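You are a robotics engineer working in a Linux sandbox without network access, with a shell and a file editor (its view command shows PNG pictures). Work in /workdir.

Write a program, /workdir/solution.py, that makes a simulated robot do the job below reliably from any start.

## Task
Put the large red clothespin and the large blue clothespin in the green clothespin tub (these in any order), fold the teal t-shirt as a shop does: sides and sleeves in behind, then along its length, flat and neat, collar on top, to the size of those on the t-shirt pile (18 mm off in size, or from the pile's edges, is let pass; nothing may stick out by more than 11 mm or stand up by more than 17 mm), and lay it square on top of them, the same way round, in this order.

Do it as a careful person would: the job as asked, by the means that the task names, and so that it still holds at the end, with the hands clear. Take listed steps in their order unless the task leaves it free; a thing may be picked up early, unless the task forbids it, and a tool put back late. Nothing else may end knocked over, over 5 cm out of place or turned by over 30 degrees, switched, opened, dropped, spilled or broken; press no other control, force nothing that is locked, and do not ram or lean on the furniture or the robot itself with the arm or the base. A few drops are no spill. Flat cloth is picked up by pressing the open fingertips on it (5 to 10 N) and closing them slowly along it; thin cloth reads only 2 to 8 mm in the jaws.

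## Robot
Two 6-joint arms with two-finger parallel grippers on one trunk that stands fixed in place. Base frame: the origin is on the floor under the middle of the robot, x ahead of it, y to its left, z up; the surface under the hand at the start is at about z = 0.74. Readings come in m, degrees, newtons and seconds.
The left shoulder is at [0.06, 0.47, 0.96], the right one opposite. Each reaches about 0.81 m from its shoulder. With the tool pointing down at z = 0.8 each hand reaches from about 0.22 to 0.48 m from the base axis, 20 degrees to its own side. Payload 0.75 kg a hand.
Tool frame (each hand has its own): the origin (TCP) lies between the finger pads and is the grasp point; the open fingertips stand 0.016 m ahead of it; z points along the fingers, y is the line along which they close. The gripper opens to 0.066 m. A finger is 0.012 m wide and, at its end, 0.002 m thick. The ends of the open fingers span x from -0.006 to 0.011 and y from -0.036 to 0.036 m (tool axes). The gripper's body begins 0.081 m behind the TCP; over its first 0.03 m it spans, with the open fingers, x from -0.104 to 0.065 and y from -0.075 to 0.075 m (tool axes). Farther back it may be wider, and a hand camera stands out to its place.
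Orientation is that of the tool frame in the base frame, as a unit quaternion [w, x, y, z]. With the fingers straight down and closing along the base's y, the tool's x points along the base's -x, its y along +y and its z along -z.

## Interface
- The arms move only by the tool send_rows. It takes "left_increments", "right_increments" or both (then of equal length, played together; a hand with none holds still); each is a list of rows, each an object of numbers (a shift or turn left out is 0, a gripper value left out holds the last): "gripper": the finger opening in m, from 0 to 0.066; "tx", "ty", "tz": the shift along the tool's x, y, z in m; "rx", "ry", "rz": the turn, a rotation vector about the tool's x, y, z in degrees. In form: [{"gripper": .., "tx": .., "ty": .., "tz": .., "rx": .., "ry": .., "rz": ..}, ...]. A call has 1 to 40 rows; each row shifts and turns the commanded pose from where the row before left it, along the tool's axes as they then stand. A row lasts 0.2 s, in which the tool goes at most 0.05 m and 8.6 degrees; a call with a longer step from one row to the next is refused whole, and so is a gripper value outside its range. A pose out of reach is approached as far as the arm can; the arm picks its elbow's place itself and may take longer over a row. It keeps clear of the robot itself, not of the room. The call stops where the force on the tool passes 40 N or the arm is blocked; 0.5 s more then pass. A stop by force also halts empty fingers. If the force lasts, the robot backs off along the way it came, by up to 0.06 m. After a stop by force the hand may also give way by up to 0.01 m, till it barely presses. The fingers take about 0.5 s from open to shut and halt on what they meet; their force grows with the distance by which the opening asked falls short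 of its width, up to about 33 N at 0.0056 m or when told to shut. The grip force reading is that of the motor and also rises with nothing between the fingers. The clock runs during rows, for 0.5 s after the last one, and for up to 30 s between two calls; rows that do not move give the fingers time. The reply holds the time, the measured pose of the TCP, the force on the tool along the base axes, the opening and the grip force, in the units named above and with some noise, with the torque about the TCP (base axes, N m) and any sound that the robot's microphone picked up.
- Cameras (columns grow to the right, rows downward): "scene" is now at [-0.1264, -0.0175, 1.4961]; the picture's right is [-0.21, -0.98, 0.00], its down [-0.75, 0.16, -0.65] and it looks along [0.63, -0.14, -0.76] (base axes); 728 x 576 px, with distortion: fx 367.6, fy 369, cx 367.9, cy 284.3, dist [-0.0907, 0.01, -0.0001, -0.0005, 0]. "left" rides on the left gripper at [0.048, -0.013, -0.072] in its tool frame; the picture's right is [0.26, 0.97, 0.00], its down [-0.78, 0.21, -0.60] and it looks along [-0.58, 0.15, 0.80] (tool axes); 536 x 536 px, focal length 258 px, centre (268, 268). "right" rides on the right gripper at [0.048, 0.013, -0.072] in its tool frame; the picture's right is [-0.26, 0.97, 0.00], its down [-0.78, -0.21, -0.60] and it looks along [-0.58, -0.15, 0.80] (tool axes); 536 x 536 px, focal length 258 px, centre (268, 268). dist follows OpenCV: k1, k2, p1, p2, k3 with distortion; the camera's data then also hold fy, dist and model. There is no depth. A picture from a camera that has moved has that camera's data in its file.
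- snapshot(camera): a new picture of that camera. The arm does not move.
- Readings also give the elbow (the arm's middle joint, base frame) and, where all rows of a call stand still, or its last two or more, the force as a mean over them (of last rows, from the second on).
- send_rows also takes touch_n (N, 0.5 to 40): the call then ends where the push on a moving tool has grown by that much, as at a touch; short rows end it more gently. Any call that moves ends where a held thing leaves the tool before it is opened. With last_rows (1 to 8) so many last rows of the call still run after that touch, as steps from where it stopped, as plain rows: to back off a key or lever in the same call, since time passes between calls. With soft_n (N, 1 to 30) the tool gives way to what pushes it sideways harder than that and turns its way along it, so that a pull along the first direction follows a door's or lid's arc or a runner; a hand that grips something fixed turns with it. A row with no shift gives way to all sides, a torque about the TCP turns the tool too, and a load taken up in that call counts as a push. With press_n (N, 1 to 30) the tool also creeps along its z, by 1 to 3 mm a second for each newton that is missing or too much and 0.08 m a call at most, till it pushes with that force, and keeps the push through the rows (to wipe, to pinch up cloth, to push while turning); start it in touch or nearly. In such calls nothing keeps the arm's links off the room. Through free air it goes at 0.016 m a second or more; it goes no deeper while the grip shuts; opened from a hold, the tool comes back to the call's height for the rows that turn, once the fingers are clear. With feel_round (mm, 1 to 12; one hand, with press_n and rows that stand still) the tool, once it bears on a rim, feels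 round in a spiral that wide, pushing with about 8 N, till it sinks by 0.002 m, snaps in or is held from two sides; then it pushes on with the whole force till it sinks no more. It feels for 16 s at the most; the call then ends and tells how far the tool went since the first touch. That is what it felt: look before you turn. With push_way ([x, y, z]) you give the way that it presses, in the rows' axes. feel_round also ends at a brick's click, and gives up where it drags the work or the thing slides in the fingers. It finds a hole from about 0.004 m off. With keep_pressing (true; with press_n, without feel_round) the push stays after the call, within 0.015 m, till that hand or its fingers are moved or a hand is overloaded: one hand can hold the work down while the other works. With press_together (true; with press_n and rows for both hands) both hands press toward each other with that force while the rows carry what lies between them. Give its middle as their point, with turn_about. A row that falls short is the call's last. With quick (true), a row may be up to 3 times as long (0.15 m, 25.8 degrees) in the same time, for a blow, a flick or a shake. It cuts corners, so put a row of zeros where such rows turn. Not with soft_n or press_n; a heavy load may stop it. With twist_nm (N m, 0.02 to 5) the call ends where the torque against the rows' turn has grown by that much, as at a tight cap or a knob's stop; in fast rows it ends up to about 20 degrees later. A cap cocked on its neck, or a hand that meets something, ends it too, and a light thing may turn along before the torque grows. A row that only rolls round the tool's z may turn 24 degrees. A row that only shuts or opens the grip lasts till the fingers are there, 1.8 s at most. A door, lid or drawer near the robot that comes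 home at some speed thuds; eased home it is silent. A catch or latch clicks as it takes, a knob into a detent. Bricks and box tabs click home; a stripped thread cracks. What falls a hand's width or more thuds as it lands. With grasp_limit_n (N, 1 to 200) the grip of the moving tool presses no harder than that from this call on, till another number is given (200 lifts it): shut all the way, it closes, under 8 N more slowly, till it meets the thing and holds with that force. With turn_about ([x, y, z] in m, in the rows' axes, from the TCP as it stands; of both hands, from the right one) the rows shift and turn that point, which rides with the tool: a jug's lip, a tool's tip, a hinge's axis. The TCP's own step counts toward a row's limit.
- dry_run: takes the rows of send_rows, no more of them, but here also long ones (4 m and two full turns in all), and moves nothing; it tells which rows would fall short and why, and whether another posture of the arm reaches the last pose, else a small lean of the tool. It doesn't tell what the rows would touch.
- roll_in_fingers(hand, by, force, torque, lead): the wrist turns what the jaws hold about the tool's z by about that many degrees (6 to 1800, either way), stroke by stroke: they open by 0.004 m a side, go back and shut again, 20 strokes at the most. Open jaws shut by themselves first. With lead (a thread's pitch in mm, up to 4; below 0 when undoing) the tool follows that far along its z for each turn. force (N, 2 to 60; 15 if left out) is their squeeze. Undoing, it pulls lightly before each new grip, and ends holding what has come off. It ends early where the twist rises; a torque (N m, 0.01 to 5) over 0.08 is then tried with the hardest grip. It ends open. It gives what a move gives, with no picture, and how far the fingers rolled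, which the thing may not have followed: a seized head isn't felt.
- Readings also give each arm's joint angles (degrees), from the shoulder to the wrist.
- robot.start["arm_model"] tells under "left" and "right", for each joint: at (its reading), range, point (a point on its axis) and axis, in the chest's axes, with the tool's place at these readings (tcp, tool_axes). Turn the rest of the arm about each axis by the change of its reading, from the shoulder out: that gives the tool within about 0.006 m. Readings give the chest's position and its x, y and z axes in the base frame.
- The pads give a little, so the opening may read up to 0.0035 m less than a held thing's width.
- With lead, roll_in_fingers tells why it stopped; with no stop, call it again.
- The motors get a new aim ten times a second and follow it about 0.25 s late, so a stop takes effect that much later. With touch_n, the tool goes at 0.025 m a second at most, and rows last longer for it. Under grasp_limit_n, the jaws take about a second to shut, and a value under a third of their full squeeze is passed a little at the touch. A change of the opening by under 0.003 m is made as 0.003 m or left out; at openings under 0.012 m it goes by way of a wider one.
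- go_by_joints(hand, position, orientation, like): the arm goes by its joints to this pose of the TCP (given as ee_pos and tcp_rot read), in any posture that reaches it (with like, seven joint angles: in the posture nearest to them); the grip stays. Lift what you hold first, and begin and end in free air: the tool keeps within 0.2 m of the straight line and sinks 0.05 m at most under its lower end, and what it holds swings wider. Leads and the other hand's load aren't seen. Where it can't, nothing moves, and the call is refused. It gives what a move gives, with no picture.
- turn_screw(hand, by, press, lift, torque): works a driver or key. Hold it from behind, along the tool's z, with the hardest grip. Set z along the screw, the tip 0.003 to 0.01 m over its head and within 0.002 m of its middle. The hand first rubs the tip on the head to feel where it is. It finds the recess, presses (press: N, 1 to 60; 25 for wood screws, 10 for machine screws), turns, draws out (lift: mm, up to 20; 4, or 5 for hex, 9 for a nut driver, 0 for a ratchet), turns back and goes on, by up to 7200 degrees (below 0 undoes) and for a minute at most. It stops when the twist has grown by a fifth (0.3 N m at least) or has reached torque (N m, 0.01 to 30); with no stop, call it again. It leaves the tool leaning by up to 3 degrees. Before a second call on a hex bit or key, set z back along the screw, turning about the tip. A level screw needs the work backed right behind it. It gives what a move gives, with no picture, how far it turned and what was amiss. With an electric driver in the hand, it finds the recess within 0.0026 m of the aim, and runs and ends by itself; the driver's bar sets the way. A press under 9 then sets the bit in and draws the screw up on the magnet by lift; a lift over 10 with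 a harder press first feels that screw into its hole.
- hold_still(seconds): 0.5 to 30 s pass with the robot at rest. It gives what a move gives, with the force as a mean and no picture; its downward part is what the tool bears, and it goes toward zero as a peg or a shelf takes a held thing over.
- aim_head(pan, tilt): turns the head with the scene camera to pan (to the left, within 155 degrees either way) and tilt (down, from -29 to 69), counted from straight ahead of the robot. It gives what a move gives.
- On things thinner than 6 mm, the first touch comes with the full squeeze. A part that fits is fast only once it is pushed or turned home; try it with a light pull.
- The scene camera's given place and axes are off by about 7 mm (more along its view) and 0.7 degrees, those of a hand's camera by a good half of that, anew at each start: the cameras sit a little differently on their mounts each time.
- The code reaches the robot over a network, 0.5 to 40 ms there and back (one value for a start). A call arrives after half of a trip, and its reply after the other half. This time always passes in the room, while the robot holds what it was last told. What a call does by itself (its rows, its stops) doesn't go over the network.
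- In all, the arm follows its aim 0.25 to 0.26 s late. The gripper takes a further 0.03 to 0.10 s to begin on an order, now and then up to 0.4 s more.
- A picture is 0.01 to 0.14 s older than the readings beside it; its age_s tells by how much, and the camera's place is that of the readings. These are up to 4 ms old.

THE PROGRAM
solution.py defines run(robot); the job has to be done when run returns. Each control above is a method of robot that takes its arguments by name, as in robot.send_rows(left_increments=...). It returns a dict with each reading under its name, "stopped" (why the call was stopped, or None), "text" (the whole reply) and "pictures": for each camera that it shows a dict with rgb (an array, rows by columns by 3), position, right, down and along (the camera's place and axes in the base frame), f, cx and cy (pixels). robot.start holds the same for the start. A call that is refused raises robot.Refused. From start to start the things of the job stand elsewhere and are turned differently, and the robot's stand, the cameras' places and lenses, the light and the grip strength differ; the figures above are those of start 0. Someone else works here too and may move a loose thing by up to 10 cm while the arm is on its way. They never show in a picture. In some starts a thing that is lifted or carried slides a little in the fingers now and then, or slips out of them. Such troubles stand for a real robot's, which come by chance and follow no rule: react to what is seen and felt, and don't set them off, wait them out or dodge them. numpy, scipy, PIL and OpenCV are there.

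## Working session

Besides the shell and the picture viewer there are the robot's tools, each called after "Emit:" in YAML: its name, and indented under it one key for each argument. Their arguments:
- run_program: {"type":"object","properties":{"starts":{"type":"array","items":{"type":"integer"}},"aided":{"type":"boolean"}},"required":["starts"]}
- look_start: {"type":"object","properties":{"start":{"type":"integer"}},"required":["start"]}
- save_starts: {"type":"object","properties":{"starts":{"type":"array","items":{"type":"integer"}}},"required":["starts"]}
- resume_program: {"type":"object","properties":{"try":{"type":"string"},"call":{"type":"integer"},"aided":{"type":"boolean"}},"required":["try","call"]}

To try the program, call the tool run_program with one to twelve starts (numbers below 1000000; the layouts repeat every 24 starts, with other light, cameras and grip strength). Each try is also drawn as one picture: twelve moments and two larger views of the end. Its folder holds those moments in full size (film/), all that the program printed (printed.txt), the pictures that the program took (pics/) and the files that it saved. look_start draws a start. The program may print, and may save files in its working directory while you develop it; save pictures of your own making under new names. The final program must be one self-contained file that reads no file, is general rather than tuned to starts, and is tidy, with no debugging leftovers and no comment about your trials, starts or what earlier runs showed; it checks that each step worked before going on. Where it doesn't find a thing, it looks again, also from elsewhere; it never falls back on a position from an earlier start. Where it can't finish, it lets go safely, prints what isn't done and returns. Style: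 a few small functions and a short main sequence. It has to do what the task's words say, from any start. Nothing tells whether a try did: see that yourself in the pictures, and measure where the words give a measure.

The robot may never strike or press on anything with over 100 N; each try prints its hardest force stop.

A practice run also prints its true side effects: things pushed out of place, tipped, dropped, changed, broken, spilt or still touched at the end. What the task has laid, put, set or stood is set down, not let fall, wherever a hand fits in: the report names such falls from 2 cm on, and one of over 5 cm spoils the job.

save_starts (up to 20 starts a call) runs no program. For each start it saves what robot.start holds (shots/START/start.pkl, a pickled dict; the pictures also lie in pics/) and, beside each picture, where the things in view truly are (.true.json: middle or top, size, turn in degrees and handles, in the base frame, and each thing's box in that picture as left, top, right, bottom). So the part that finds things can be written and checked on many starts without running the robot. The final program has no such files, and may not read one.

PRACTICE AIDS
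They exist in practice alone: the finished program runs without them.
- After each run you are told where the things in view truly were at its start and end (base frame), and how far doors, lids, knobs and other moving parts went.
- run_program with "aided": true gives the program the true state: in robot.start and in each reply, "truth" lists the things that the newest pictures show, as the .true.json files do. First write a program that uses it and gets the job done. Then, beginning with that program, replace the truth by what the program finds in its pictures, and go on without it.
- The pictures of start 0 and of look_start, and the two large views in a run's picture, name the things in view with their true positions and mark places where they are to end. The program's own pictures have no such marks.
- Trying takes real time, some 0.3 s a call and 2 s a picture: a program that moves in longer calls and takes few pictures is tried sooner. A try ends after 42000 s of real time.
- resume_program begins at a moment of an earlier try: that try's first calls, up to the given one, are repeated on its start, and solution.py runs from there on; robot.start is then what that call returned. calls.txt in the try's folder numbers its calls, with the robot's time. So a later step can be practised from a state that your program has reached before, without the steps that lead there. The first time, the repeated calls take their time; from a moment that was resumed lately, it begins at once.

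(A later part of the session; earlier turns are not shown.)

View /tmp/m.png

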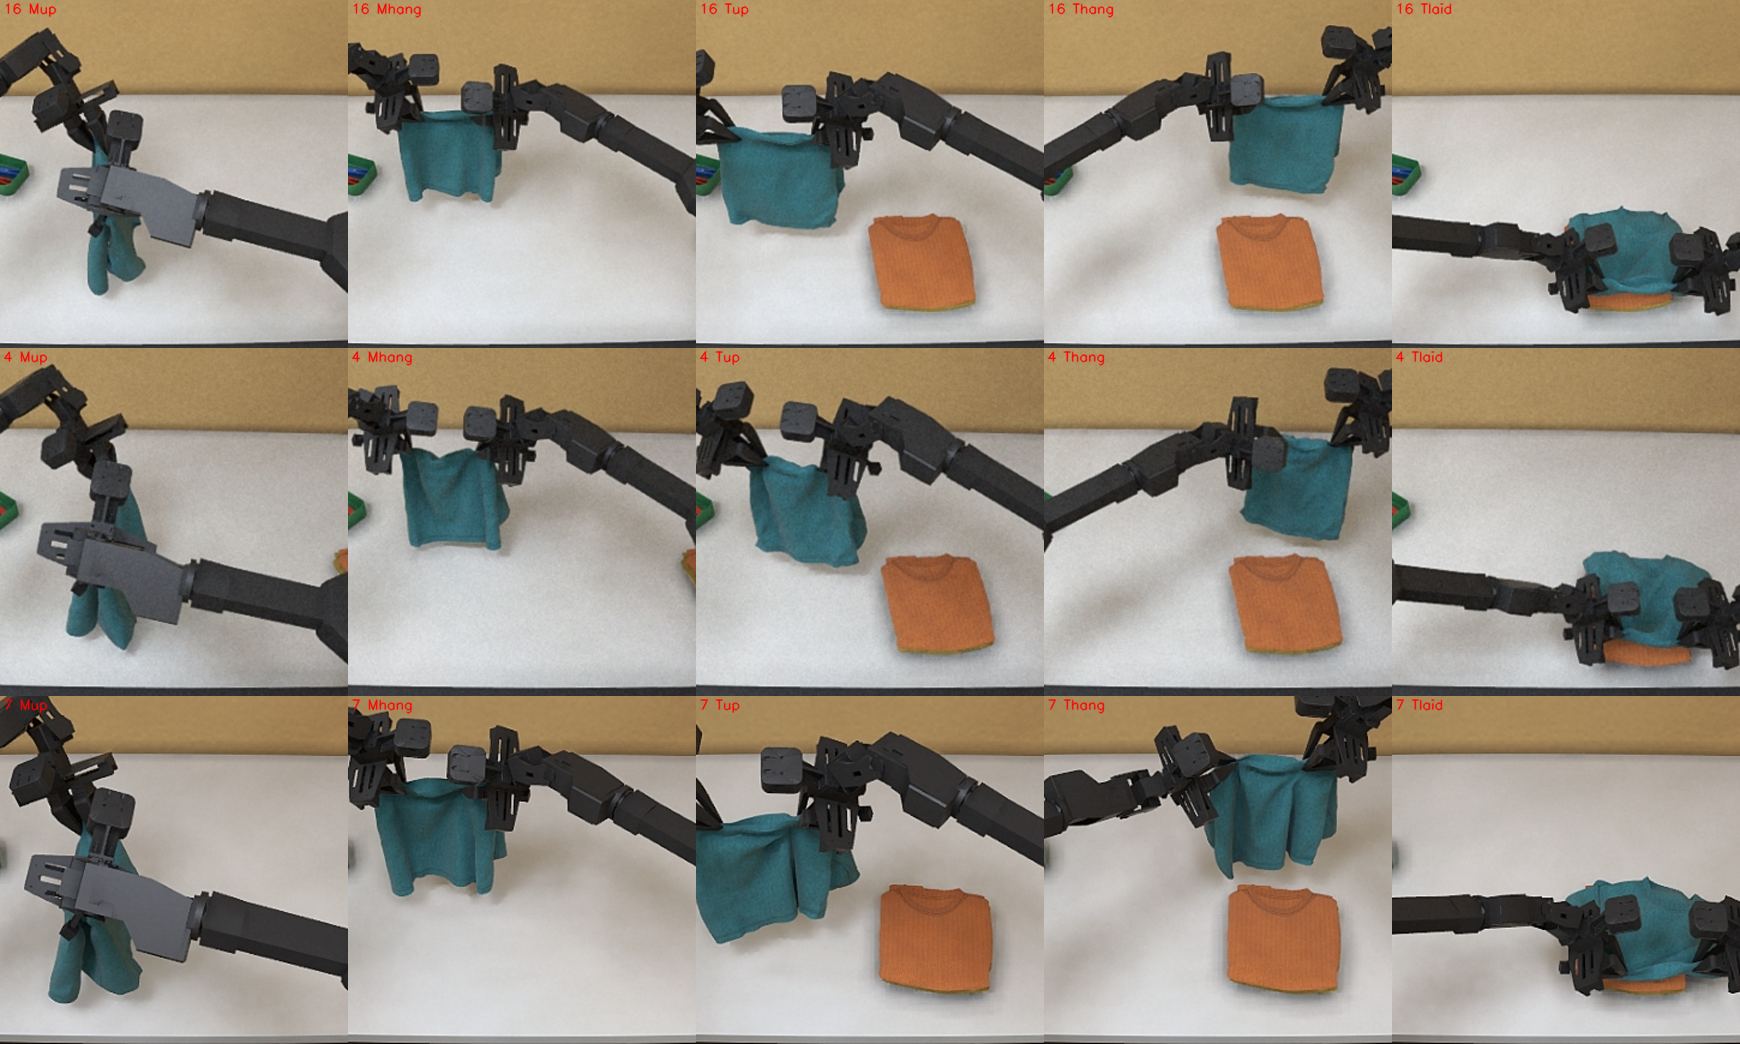

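```bash
cd /workdir; ls; ls dev runs | head -80; wc -l dev/*.py; cat dev/lib3.py
```

```text
dev
pics
runs
shots
solution.py
start0
dev:
cam.py
chain.py
crop.py
e.py
e014.py
e015.py
e016.py
fake.py
lib0.py
lib1.py
lib2.py
lib3.py
mk.py
mont.py
view.py

runs:
002_start1
004_start0
005_start0
006_start0
007_start0
008_start0
009_start0
010_start0
010_start4
010_start5
011_start0
011_start10
011_start12
011_start15
011_start16
011_start23
011_start4
011_start5
012_start0
012_start1
012_start10
012_start12
012_start13
012_start14
012_start15
012_start16
012_start17
012_start23
012_start4
012_start5
013_start0
013_start1
013_start10
013_start12
013_start13
013_start14
013_start15
013_start16
013_start17
013_start23
013_start4
013_start5
014_start0
014_start1
014_start10
014_start15
014_start16
014_start17
014_start23
014_start3
014_start4
014_start5
014_start6
014_start7
015_start0
015_start1
015_start10
015_start15
015_start16
015_start17
015_start23
015_start3
    27 dev/cam.py
    31 dev/chain.py
    14 dev/crop.py
   281 dev/e.py
   182 dev/e014.py
   274 dev/e015.py
   217 dev/e016.py
    35 dev/fake.py
    55 dev/lib0.py
   190 dev/lib1.py
   258 dev/lib2.py
   302 dev/lib3.py
     2 dev/mk.py
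    15 dev/mont.py
    32 dev/view.py
  1915 total
import time, json, re
import numpy as np, cv2
from scipy.spatial.transform import Rotation as Rot

TABLE = 0.74
HANDS = ('left', 'right')
SIDE = {'left': 1, 'right': -1}
OTHER = {'left': 'right', 'right': 'left'}
SHOULDER = {h: np.array([0.06, 0.47 * s, 0.96]) for h, s in SIDE.items()}
DOWN = Rot.from_matrix(np.diag([-1.0, 1.0, -1.0]))
UP = np.array([0.0, 0.0, 1.0])
COLOURS = {'red': (-15, 12, 0.3), 'orange': (14, 27, 0.42), 'green': (110, 155, 0.33), 'teal': (162, 203, 0.22), 'blue': (212, 240, 0.33)}
LAYOUT = {(0.553, 0.215): 0, (0.531, 0.215): 1, (0.615, 0.159): 2, (0.46, 0.087): 3, (0.554, 0.218): 4, (0.544, 0.256): 5, (0.586, 0.096): 6, (0.534, 0.153): 7, (0.541, 0.194): 8, (0.449, 0.037): 9, (0.465, 0.265): 10, (0.522, 0.044): 11, (0.604, 0.17): 12, (0.545, 0.276): 13, (0.592, 0.271): 14, (0.564, 0.336): 15, (0.532, 0.129): 16, (0.576, 0.312): 17, (0.461, 0.0): 18, (0.631, 0.127): 19, (0.571, 0.119): 20, (0.639, 0.137): 21, (0.577, 0.123): 22, (0.463, 0.253): 23}

def print(*a):
    with open('log.txt', 'a') as f: f.write(' '.join(str(np.round(x, 3)) if isinstance(x, (np.ndarray, float)) else str(x) for x in a) + '\n')

def unit(deg):
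    return np.array([np.cos(np.radians(deg)), np.sin(np.radians(deg)), 0.0])

def heading(v):
    return np.degrees(np.arctan2(v[1], v[0]))

def near_angle(a, ref, period=180.0):
    return ref + (a - ref + period / 2) % period - period / 2

def at(p, z):
    return np.array([p[0], p[1], z], float)

def radial(h, p):
    return heading(np.array(p[:2]) - SHOULDER[h][:2])

def rot(pose):
    return Rot.from_rotvec([pose[5], -pose[4], 0], degrees=True) * Rot.from_euler('z', pose[3], degrees=True) * DOWN

def pose_at(p, yaw, tilt=0.0, toward=None):
    return np.array([*p, yaw, *(tilt * unit(yaw if toward is None else toward))[:2]], float)

def strain(h, pose):
    w = pose[:3] - rot(pose).apply(UP * 0.2) - SHOULDER[h]
    far = np.linalg.norm(w)
    upper_arm = np.arcsin(w[2] / far) + np.arccos(min((far ** 2 + 0.0035) / (0.6116 * far), 1))
    return max(far - 0.588, (np.radians(11) - upper_arm) * 0.05)

def moved(h, pose, by=(0, 0, 0), toward=None):
    pose = shifted(pose, by)
    way = np.array([0, 0, 0, 0, *unit(radial(h, pose) if toward is None else toward)[:2]])
    while strain(h, pose) > max(0, strain(h, pose + way)):
        pose = pose + way
    return pose

def reach(h, p, yaw=None, least=0.0, toward=None):
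    toward = radial(h, p) if toward is None else toward
    return moved(h, pose_at(p, radial(h, p) if yaw is None else yaw, least, toward), toward=toward)

def shifted(pose, by):
    return pose + np.array([*by, 0, 0, 0])

def landed(pose, opening=0.0, z=TABLE):
    tips = rot(pose).apply([[x, y * opening / 2, 0.016] for x in (-0.006, 0.011) for y in (-1, 1)])
    return shifted(pose, UP * (z - tips[:, 2].min() - pose[2]))

class Arms:
    def __init__(s, robot):
        s.robot = robot; s.last = robot.start; s.t0 = time.time(); s.n = 0; s.truth = None; s.fix = np.zeros(3)
        s.cmd = {h: np.zeros(6) for h in HANDS}
        s.cmd = {h: s.pose(h) for h in HANDS}
        s.grip = {h: 0.066 for h in HANDS}
        s.white = {c: white_of(p['rgb']) for c, p in robot.start['pictures'].items()}
        s.mount = {'scene': np.zeros(3), **{h: mount_error(robot.start['pictures'][h], s.pose(h), s.width(h)) for h in HANDS}}
        print('mount', s.mount)
    def call(s, name, **kw):
        r = getattr(s.robot, name)(**kw); s.n += 1
        if 'left_ee_pos' in r: s.last = r
        for t in r.get('truth', []):
            if 'teal' in t['name']: s.truth = t
        return r
    def pose(s, h):
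        R = Rot.from_quat(np.roll(s.last[h + '_tcp_rot'], -1)); z = R.apply(UP)
        pose = pose_at(s.last[h + '_ee_pos'], 0, np.degrees(np.arccos(np.clip(-z[2], -1, 1))), heading(z))
        pose[3] = near_angle(-np.degrees((rot(pose).inv() * R).as_rotvec()[2]), s.cmd[h][3], 360)
        return pose
    def width(s, h):
        return s.last[h + '_grip_width']
    def play(s, *legs, **kw):
        hands = [h for h in HANDS if any(h in g or h + '_grip' in g for g in legs)] or HANDS
        rows, after = {h: [] for h in hands}, []
        for i, g in enumerate(legs):
            goal = {h: np.array([*g.get(h, []), *s.cmd[h][len(g.get(h, [])):]], float) for h in hands}
            n = g.get('rows', 1)
            for h in hands:
                turn = 4 * max((rot(a).inv() * rot(b)).magnitude() for a, b in zip(*(np.linspace(s.cmd[h], goal[h], 5)[k:k + 4] for k in (0, 1))))
                n = max(n, int(np.ceil(max(np.linalg.norm((goal[h] - s.cmd[h])[:3]) / g.get('step', 0.045), np.degrees(turn) / 8))))
            for h in hands:
                way = np.linspace(s.cmd[h], goal[h], n + 1)
                grips = np.linspace(s.grip[h], g.get(h + '_grip', s.grip[h]), n + 1)
                for a, b, grip in zip(way, way[1:], grips[1:]):
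                    back = rot(a).inv()
                    row = dict(zip(('tx', 'ty', 'tz', 'rx', 'ry', 'rz'), map(float, [*back.apply((b - a)[:3]), *(back * rot(b)).as_rotvec(degrees=True)])))
                    rows[h].append({**row, 'gripper': float(grip)} if grip != grips[0] else row)
                s.cmd[h], s.grip[h] = goal[h], grips[-1]
            after += [(i + 1, dict(s.cmd))] * n
        for k in range(0, len(after), 40):
            r = s.call('send_rows', **{h + '_increments': rows[h][k:k + 40] for h in hands}, **kw)
            s.report(hands)
            short = re.search(r'out of reach.*?row (\d+)', r['text'])
            if r['stopped'] or short:
                rest, s.cmd = after[k + int(short[1]) - 1] if short else (len(legs), s.cmd)
                for h in hands: s.cmd[h], s.grip[h] = s.pose(h), s.grip[h] if s.grip[h] == 0 and s.width(h) < 0.012 else min(s.width(h), 0.066)
                return not r['stopped'] and rest < len(legs) and s.play(*legs[rest:], **kw)
        return True
    def report(s, hs):
        for h in hs:
            p = s.pose(h)
            print(f"#{s.n} t={s.last['t']} r={time.time()-s.t0:.0f} {h[0]} {np.round(p[:3],3)} {np.round(p[3:]).astype(int)} err={np.round((p-s.cmd[h])[:3]*1000).astype(int)} F={s.last[h+'_wrist_force']} w={s.width(h)}")
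        x = ' | '.join(l for l in s.last['text'].split('\n') if not l.startswith(('left_', 'right_', 'chest', 'head', 'stops so far', 'left joints', 'right joints', 't:')))
        if x: print('   !!', x[:150])
    def snap(s, cam='scene', tag=None):
        pic = s.call('snapshot', camera=cam)['pictures'][cam]
        pic = {**pic, 'white': s.white[cam], 'position': np.array(pic['position']) + (s.fix if cam == 'scene' else s.mount[cam] @ [pic['right'], pic['down'], pic['along']])}
        t = s.truth
        print(f"#{s.n} snap {cam} {tag}", *([f"own={t['own_corners']} neck={t['neck']} open={t['lies_open']} top={t['top_z']}", t.get('corners') if tag and tag.startswith(('end', 'pack')) else ''] if t and cam == 'scene' else []))
        if tag: np.savez_compressed(f'tag_{tag}.npz', white=s.white[cam], **{k: np.array(v) for k, v in pic.items() if k in ('rgb', 'position', 'right', 'down', 'along', 'f', 'fy', 'cx', 'cy', 'dist')})
        return pic

def white_of(rgb):
    least = rgb.min(2)
    return np.median(rgb[least >= np.percentile(least, 95)], axis=0).astype(np.float32)

def project(pic, points):
    d = np.asarray(points, float) - pic['position']
    depth = np.maximum(d @ pic['along'], 1e-3)
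    x, y = d @ pic['right'] / depth, d @ pic['down'] / depth
    k1, k2, p1, p2, k3 = pic.get('dist', np.zeros(5))
    r2 = np.minimum(x * x + y * y, 4.0)
    gain = 1 + r2 * (k1 + r2 * (k2 + r2 * k3))
    return np.stack([pic['cx'] + pic['f'] * (x * gain + 2 * p1 * x * y + p2 * (r2 + 2 * x * x)),
                     pic['cy'] + pic.get('fy', pic['f']) * (y * gain + 2 * p2 * x * y + p1 * (r2 + 2 * y * y))], -1)

RES = 0.002
GRID = np.stack(np.meshgrid(np.arange(0.1, 1.0, RES), np.arange(-1.0, 0.75, RES), indexing='ij'), -1)

def top_view(pic, z):
    uv = project(pic, np.dstack([GRID, np.full(GRID.shape[:2], z)])).astype(np.float32)
    return cv2.remap(pic['rgb'].astype(np.float32) / pic['white'], uv[..., 0], uv[..., 1], cv2.INTER_LINEAR)

def colour_mask(view, colour):
    low, high, least = COLOURS[colour]
    hue, sat, val = cv2.split(cv2.cvtColor(cv2.GaussianBlur(view, (0, 0), 0.8), cv2.COLOR_RGB2HSV))
    return (((hue - low) % 360 < high - low) & (sat > least) & (val > 0.08)).astype(np.uint8)

def largest(mask):
    n, labels, stats, _ = cv2.connectedComponentsWithStats(mask)
    return (labels == 1 + np.argmax(stats[1:, 4])).astype(np.uint8) if n > 1 else mask

def outline(mask):
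    c = max(cv2.findContours(mask, cv2.RETR_EXTERNAL, cv2.CHAIN_APPROX_NONE)[0], key=len)[:, 0]
    return np.c_[GRID[c[:, 1], c[:, 0]], np.zeros(len(c))]

def cloth(pic, z=TABLE + 0.004):
    return outline(largest(colour_mask(top_view(pic, z), 'teal')))

def table_front(pic):
    view = top_view(pic, TABLE)
    white = (view.min(2) > 0.6) & (view.min(2) > 0.8 * view.max(2))
    return GRID[np.argmax(white[:, abs(GRID[0, :, 1] + 0.1) < 0.4].mean(1) > 0.3), 0, 0]

def tip(C, way, depth=0.01):
    d = C @ way
    return C[d > d.max() - depth].mean(0)

def strip_frame(C, ang=0.0, lo=0.04, hi=0.19):
    for _ in range(4):
        U, V = C @ unit(ang), C @ unit(ang + 90)
        u0 = np.percentile(U, 6)
        band = (U > u0 + lo) & (U < u0 + hi)
        mid = (V[band].max() + V[band].min()) / 2
        sides = [band & (s * (V - mid) > 0) for s in (1, -1)]
        turn = np.degrees(np.mean([np.polyfit(U[k], V[k], 1)[0] for k in sides]))
        ang += turn
    a, b = (np.median(V[k]) for k in sides)
    return unit(ang) * u0 + unit(ang + 90) * (a + b) / 2, ang, (a - b) / 2, U.max() - u0

def pile_of(pic):
    C = outline(largest(colour_mask(top_view(pic, TABLE + 0.04), 'orange') * (GRID[..., 1] < -0.1) * (GRID[..., 0] < 0.85)).astype(np.uint8))
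    c, size, ang = cv2.minAreaRect(C[:, :2].astype(np.float32))
    yaw = near_angle(ang, 0, 90)
    return at(c, 0), yaw, np.ptp(C @ unit(yaw)), np.ptp(C @ unit(yaw + 90))

def park(A, hands=HANDS):
    A.play({h: moved(h, A.cmd[h], UP * 0.07) for h in hands}, {h: pose_at([0.33, 0.50 * SIDE[h], 1.0], 0) for h in hands})

def mount_error(pic, pose, opening):
    rgb = cv2.GaussianBlur(pic['rgb'].astype(np.float32), (0, 0), 1.0) / white_of(pic['rgb'])
    dark = cv2.morphologyEx(((rgb.max(2) < 0.36) & (np.ptp(rgb, axis=2) < 0.06)).astype(np.uint8), cv2.MORPH_OPEN, np.ones((3, 3)))
    labels = cv2.connectedComponents(dark)[1]
    v, u = np.nonzero(np.isin(labels, labels[400][labels[400] > 0]))
    terms, shifts = [], []
    for side in (-1, 1):
        end = pose[:3] + rot(pose).apply([0.0066, side * (opening / 2 + 0.0011), 0.016])
        q = project(pic, end)
        score = np.where(np.hypot(u - q[0], v - q[1]) < 35, -v - side * 0.6 * u, -1e4)
        apex = score > score.max() - 1.5
        terms += [[-pic['f'], 0, q[0] - pic['cx']], [0, -pic['f'], q[1] - pic['cy']]]
        shifts += list((np.array([u[apex].mean(), v[apex].mean()]) - q) * ((end - pic['position']) @ pic['along']))
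    error, misfit = np.linalg.lstsq(terms, shifts, rcond=None)[:2]
    return error if misfit[0] < 0.16 else np.zeros(3)

def patch(pic, centre, half, colour):
    steps = np.arange(-half, half + 1) * 0.001
    uv = project(pic, centre + np.stack(np.meshgrid(steps, steps, [0], indexing='ij'), -1)[:, :, 0]).astype(np.float32)
    view = cv2.remap(pic['rgb'].astype(np.float32) / pic['white'], uv[..., 0], uv[..., 1], cv2.INTER_LINEAR)
    on = colour_mask(view, colour).astype(np.float32)
    return on - (1 - on) * (view.max(2) > 0.3)

def offset(scene, near, point, colour):
    wide, close = patch(scene, point, 65, colour), patch(near, point, 40, colour)
    steps = np.arange(-40, 41)
    weight = np.exp(-(steps[:, None] ** 2 + steps ** 2) / 1250).astype(np.float32)
    score = cv2.matchTemplate(cv2.GaussianBlur(wide, (0, 0), 2), close * weight, cv2.TM_CCORR) / ((abs(close) * weight).sum() + 1)
    steps = steps[15:-15]
    i, j = np.unravel_index((score - 1e-4 * (steps[:, None] ** 2 + steps ** 2)).argmax(), score.shape)
    print('offset', -steps[i], -steps[j], float(score[i, j]))
    return -np.array([steps[i], steps[j], 0]) * 0.001 * (score[i, j] > 0.7)

def tips_at(pose, p):
    return shifted(pose, at(p, 0) - at(pose[:3] + rot(pose).apply([0.002, 0, 0.016]), 0))

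def pinch(A, poses, opening=0.04, press=0.010, z=TABLE, over=0.07, tag=None, scene=None, thick=0.005, ends=None):
    shut = {h: landed(tips_at(p, p), 0, z) for h, p in poses.items()}
    shut = {h: tips_at(moved(h, p, -UP * 0.005), poses[h]) for h, p in shut.items()}
    low = {h: landed(p, opening, z) for h, p in shut.items()}
    sweep = {h: tips_at(ends[h], ends[h]) - shut[h] if ends else np.zeros(6) for h in low}
    A.play({**{h: moved(h, p, UP * over) for h, p in low.items()}, **{h + '_grip': opening for h in low}}, {h: moved(h, p, UP * (0.015 + thick)) for h, p in low.items()})
    A.off = {h: np.zeros(3) if scene is None else offset(scene, A.snap(h, tag and tag + 'pre' + h[0]), at(poses[h], z + thick), 'teal') for h in low}
    aim = {h: shifted(p, at((A.cmd[h] - A.pose(h))[:3] * 0.6 + A.off[h], 0)) for h, p in low.items()}
    down = lambda w, depth: {**{h: landed(p + sweep[h] * (1 - w / opening), w, z - depth) for h, p in aim.items()}, **{h + '_grip': w for h in aim}}
    A.play(down(opening, -0.008 - thick), {**down(opening, press - 0.003), 'step': 0.015}, *[{**down(w, press + 0.003), 'rows': 3} for w in ([opening / 2 + 0.007, 0.014] if ends else [0.014])], down(0.0, press))
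    if tag: [A.snap(h, tag + h[0]) for h in low]
    print('pinched', tag, [A.width(h) for h in low])
    return all(0.0008 < A.width(h) < 0.025 for h in low)

def both(x, half, z, least=0, y=0.0, yaw=None):
    return {h: reach(h, [x, y + s * half, z], yaw, least) for h, s in SIDE.items()}

def toward(p, q, d):
    v = at(q, 0) - at(p, 0)
    return np.array(p, float) + v / np.linalg.norm(v) * d

def clear_table(A, T):
    tub, tyaw = np.array(T['peg tub']['top']), T['peg tub']['yaw']
    h = 'left'
    up = lambda d: moved(h, A.cmd[h], UP * d)
    for k, name in enumerate(['large red clothespin', 'large blue clothespin']):
        p = at(T[name]['centre'], 0.757)
        P = reach(h, p, near_angle(T[name]['yaw'], radial(h, p)))
        A.play(dict(left=moved(h, P, UP * 0.1), left_grip=0.05), dict(left=moved(h, P, UP * 0.03)), dict(left=P, step=0.015), dict(left_grip=0.0))
        yaw = near_angle(tyaw, radial(h, tub))
        Q = reach(h, at(tub + unit(yaw + 90) * (0.016 if k else -0.016), 0.763), yaw)
        A.play(dict(left=up(0.08)), dict(left=moved(h, Q, UP * 0.08)), dict(left=Q, step=0.02), dict(left_grip=0.028), dict(left=moved(h, Q, UP * 0.08)))
    Q = reach(h, at(tub + unit(yaw + 90) * 0.048, 0.777), yaw)
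    A.play(dict(left=moved(h, Q, UP * 0.07), left_grip=0.035), dict(left=Q, step=0.02), dict(left_grip=0.0))
    Q2 = moved(h, Q, at([0.66, 0.43] - tub[:2], 0))
    A.play(dict(left=up(0.013)), dict(left=moved(h, Q2, UP * 0.013), step=0.03), dict(left=Q2), dict(left_grip=0.035), dict(left=moved(h, Q2, UP * 0.08)))

def let_go(A, opening=0.03):
    A.play({**{h + '_grip': opening for h in HANDS}, **{h: shifted(A.cmd[h], UP * 0.003) for h in HANDS}, 'rows': 2})
    park(A)

def open_by_sleeves(A, bite=0.04):
    A.snap(tag='heap')
    a, b, s = 'left', 'right', -1
    p = toward(at(A.truth['own_corners'][2], 0.76), A.truth['centre'], 0.010)
    pinch(A, {a: reach(a, p, least=10)}, bite)
    A.play({a: reach(a, [0.45, -0.05 * s, 1.0], least=30), b: pose_at([0.42, 0.30 * s, 0.96], -75 * s, 30)}, {a: reach(a, [0.42, -0.03 * s, 1.38], least=70), b: pose_at([0.45, 0.15 * s, 0.90], -90 * s, 80), b + '_grip': 0.066}, dict(rows=3))
    for k in range(3):
        A.snap(tag='hang'); A.snap(b, 'hangb')
        p = np.array(A.truth['own_corners'][3]) + [0, 0.012 * k, 0.008 * k]
        A.play({b: p + [0, 0.05 * s, -0.02]}, {b: p + [0, -0.008 * s, -0.02]}, {b: p + [0, -0.008 * s, 0.02], 'step': 0.02}, {b: p + [0, -0.008 * s, 0.023], b + '_grip': 0.0}, dict(rows=2))
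        if A.width(b) > 0.0008: break
        A.play({b: pose_at([0.45, 0.15 * s, 0.90], -90 * s, 80), b + '_grip': 0.066})
    d = np.linalg.norm((A.pose('left') - A.pose('right'))[:3]); print('d', d)
    v = np.array([0, 0.7 * s, -0.7]) * (d / 2 - 0.03); m = np.array([0.48, 0, 1.19])
    A.play({b: pose_at(m + v, -70 * s, 55), a: reach(a, m - v, least=60)}, both(0.68, d / 2, 1.17), dict(rows=1))
    A.snap(tag='stretch')
    A.play(both(0.58, d / 2, 1.03, 20), both(0.44, d / 2, 0.87), both(0.29, d / 2, 0.785))
    let_go(A, 0.04)
    return A.snap(tag='lay1')

def open_by_hem(A, bite=0.04, y=0.0, end=0.665):
    for k in range(2):
        hem = sorted(A.truth['own_corners'][:2], key=lambda p: -p[1])
        c = np.mean([np.mean(hem, 0), A.truth['neck']], 0)
        pts = {h: toward(at(p, 0.76), c, 0.012) for h, p in zip(HANDS, hem)}
        if pinch(A, {h: reach(h, p) for h, p in pts.items()}, bite): break
        let_go(A); A.snap()
    half = np.linalg.norm(pts['left'] - pts['right']) / 2
    print('half', half)
    A.play(both(0.47, half, 1.0, 20, y), both(0.32, half, 1.27, 35, y), both(0.20, half, 1.27, 35, y), dict(rows=2))
    A.play(both(0.28, half, 1.16, 25, y), both(end - 0.17, half, 0.91, 20, y), both(end - 0.04, half, 0.79, 20, y), both(end, half, 0.765, 20, y))
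    let_go(A)
    return A.snap(tag='flat')
```

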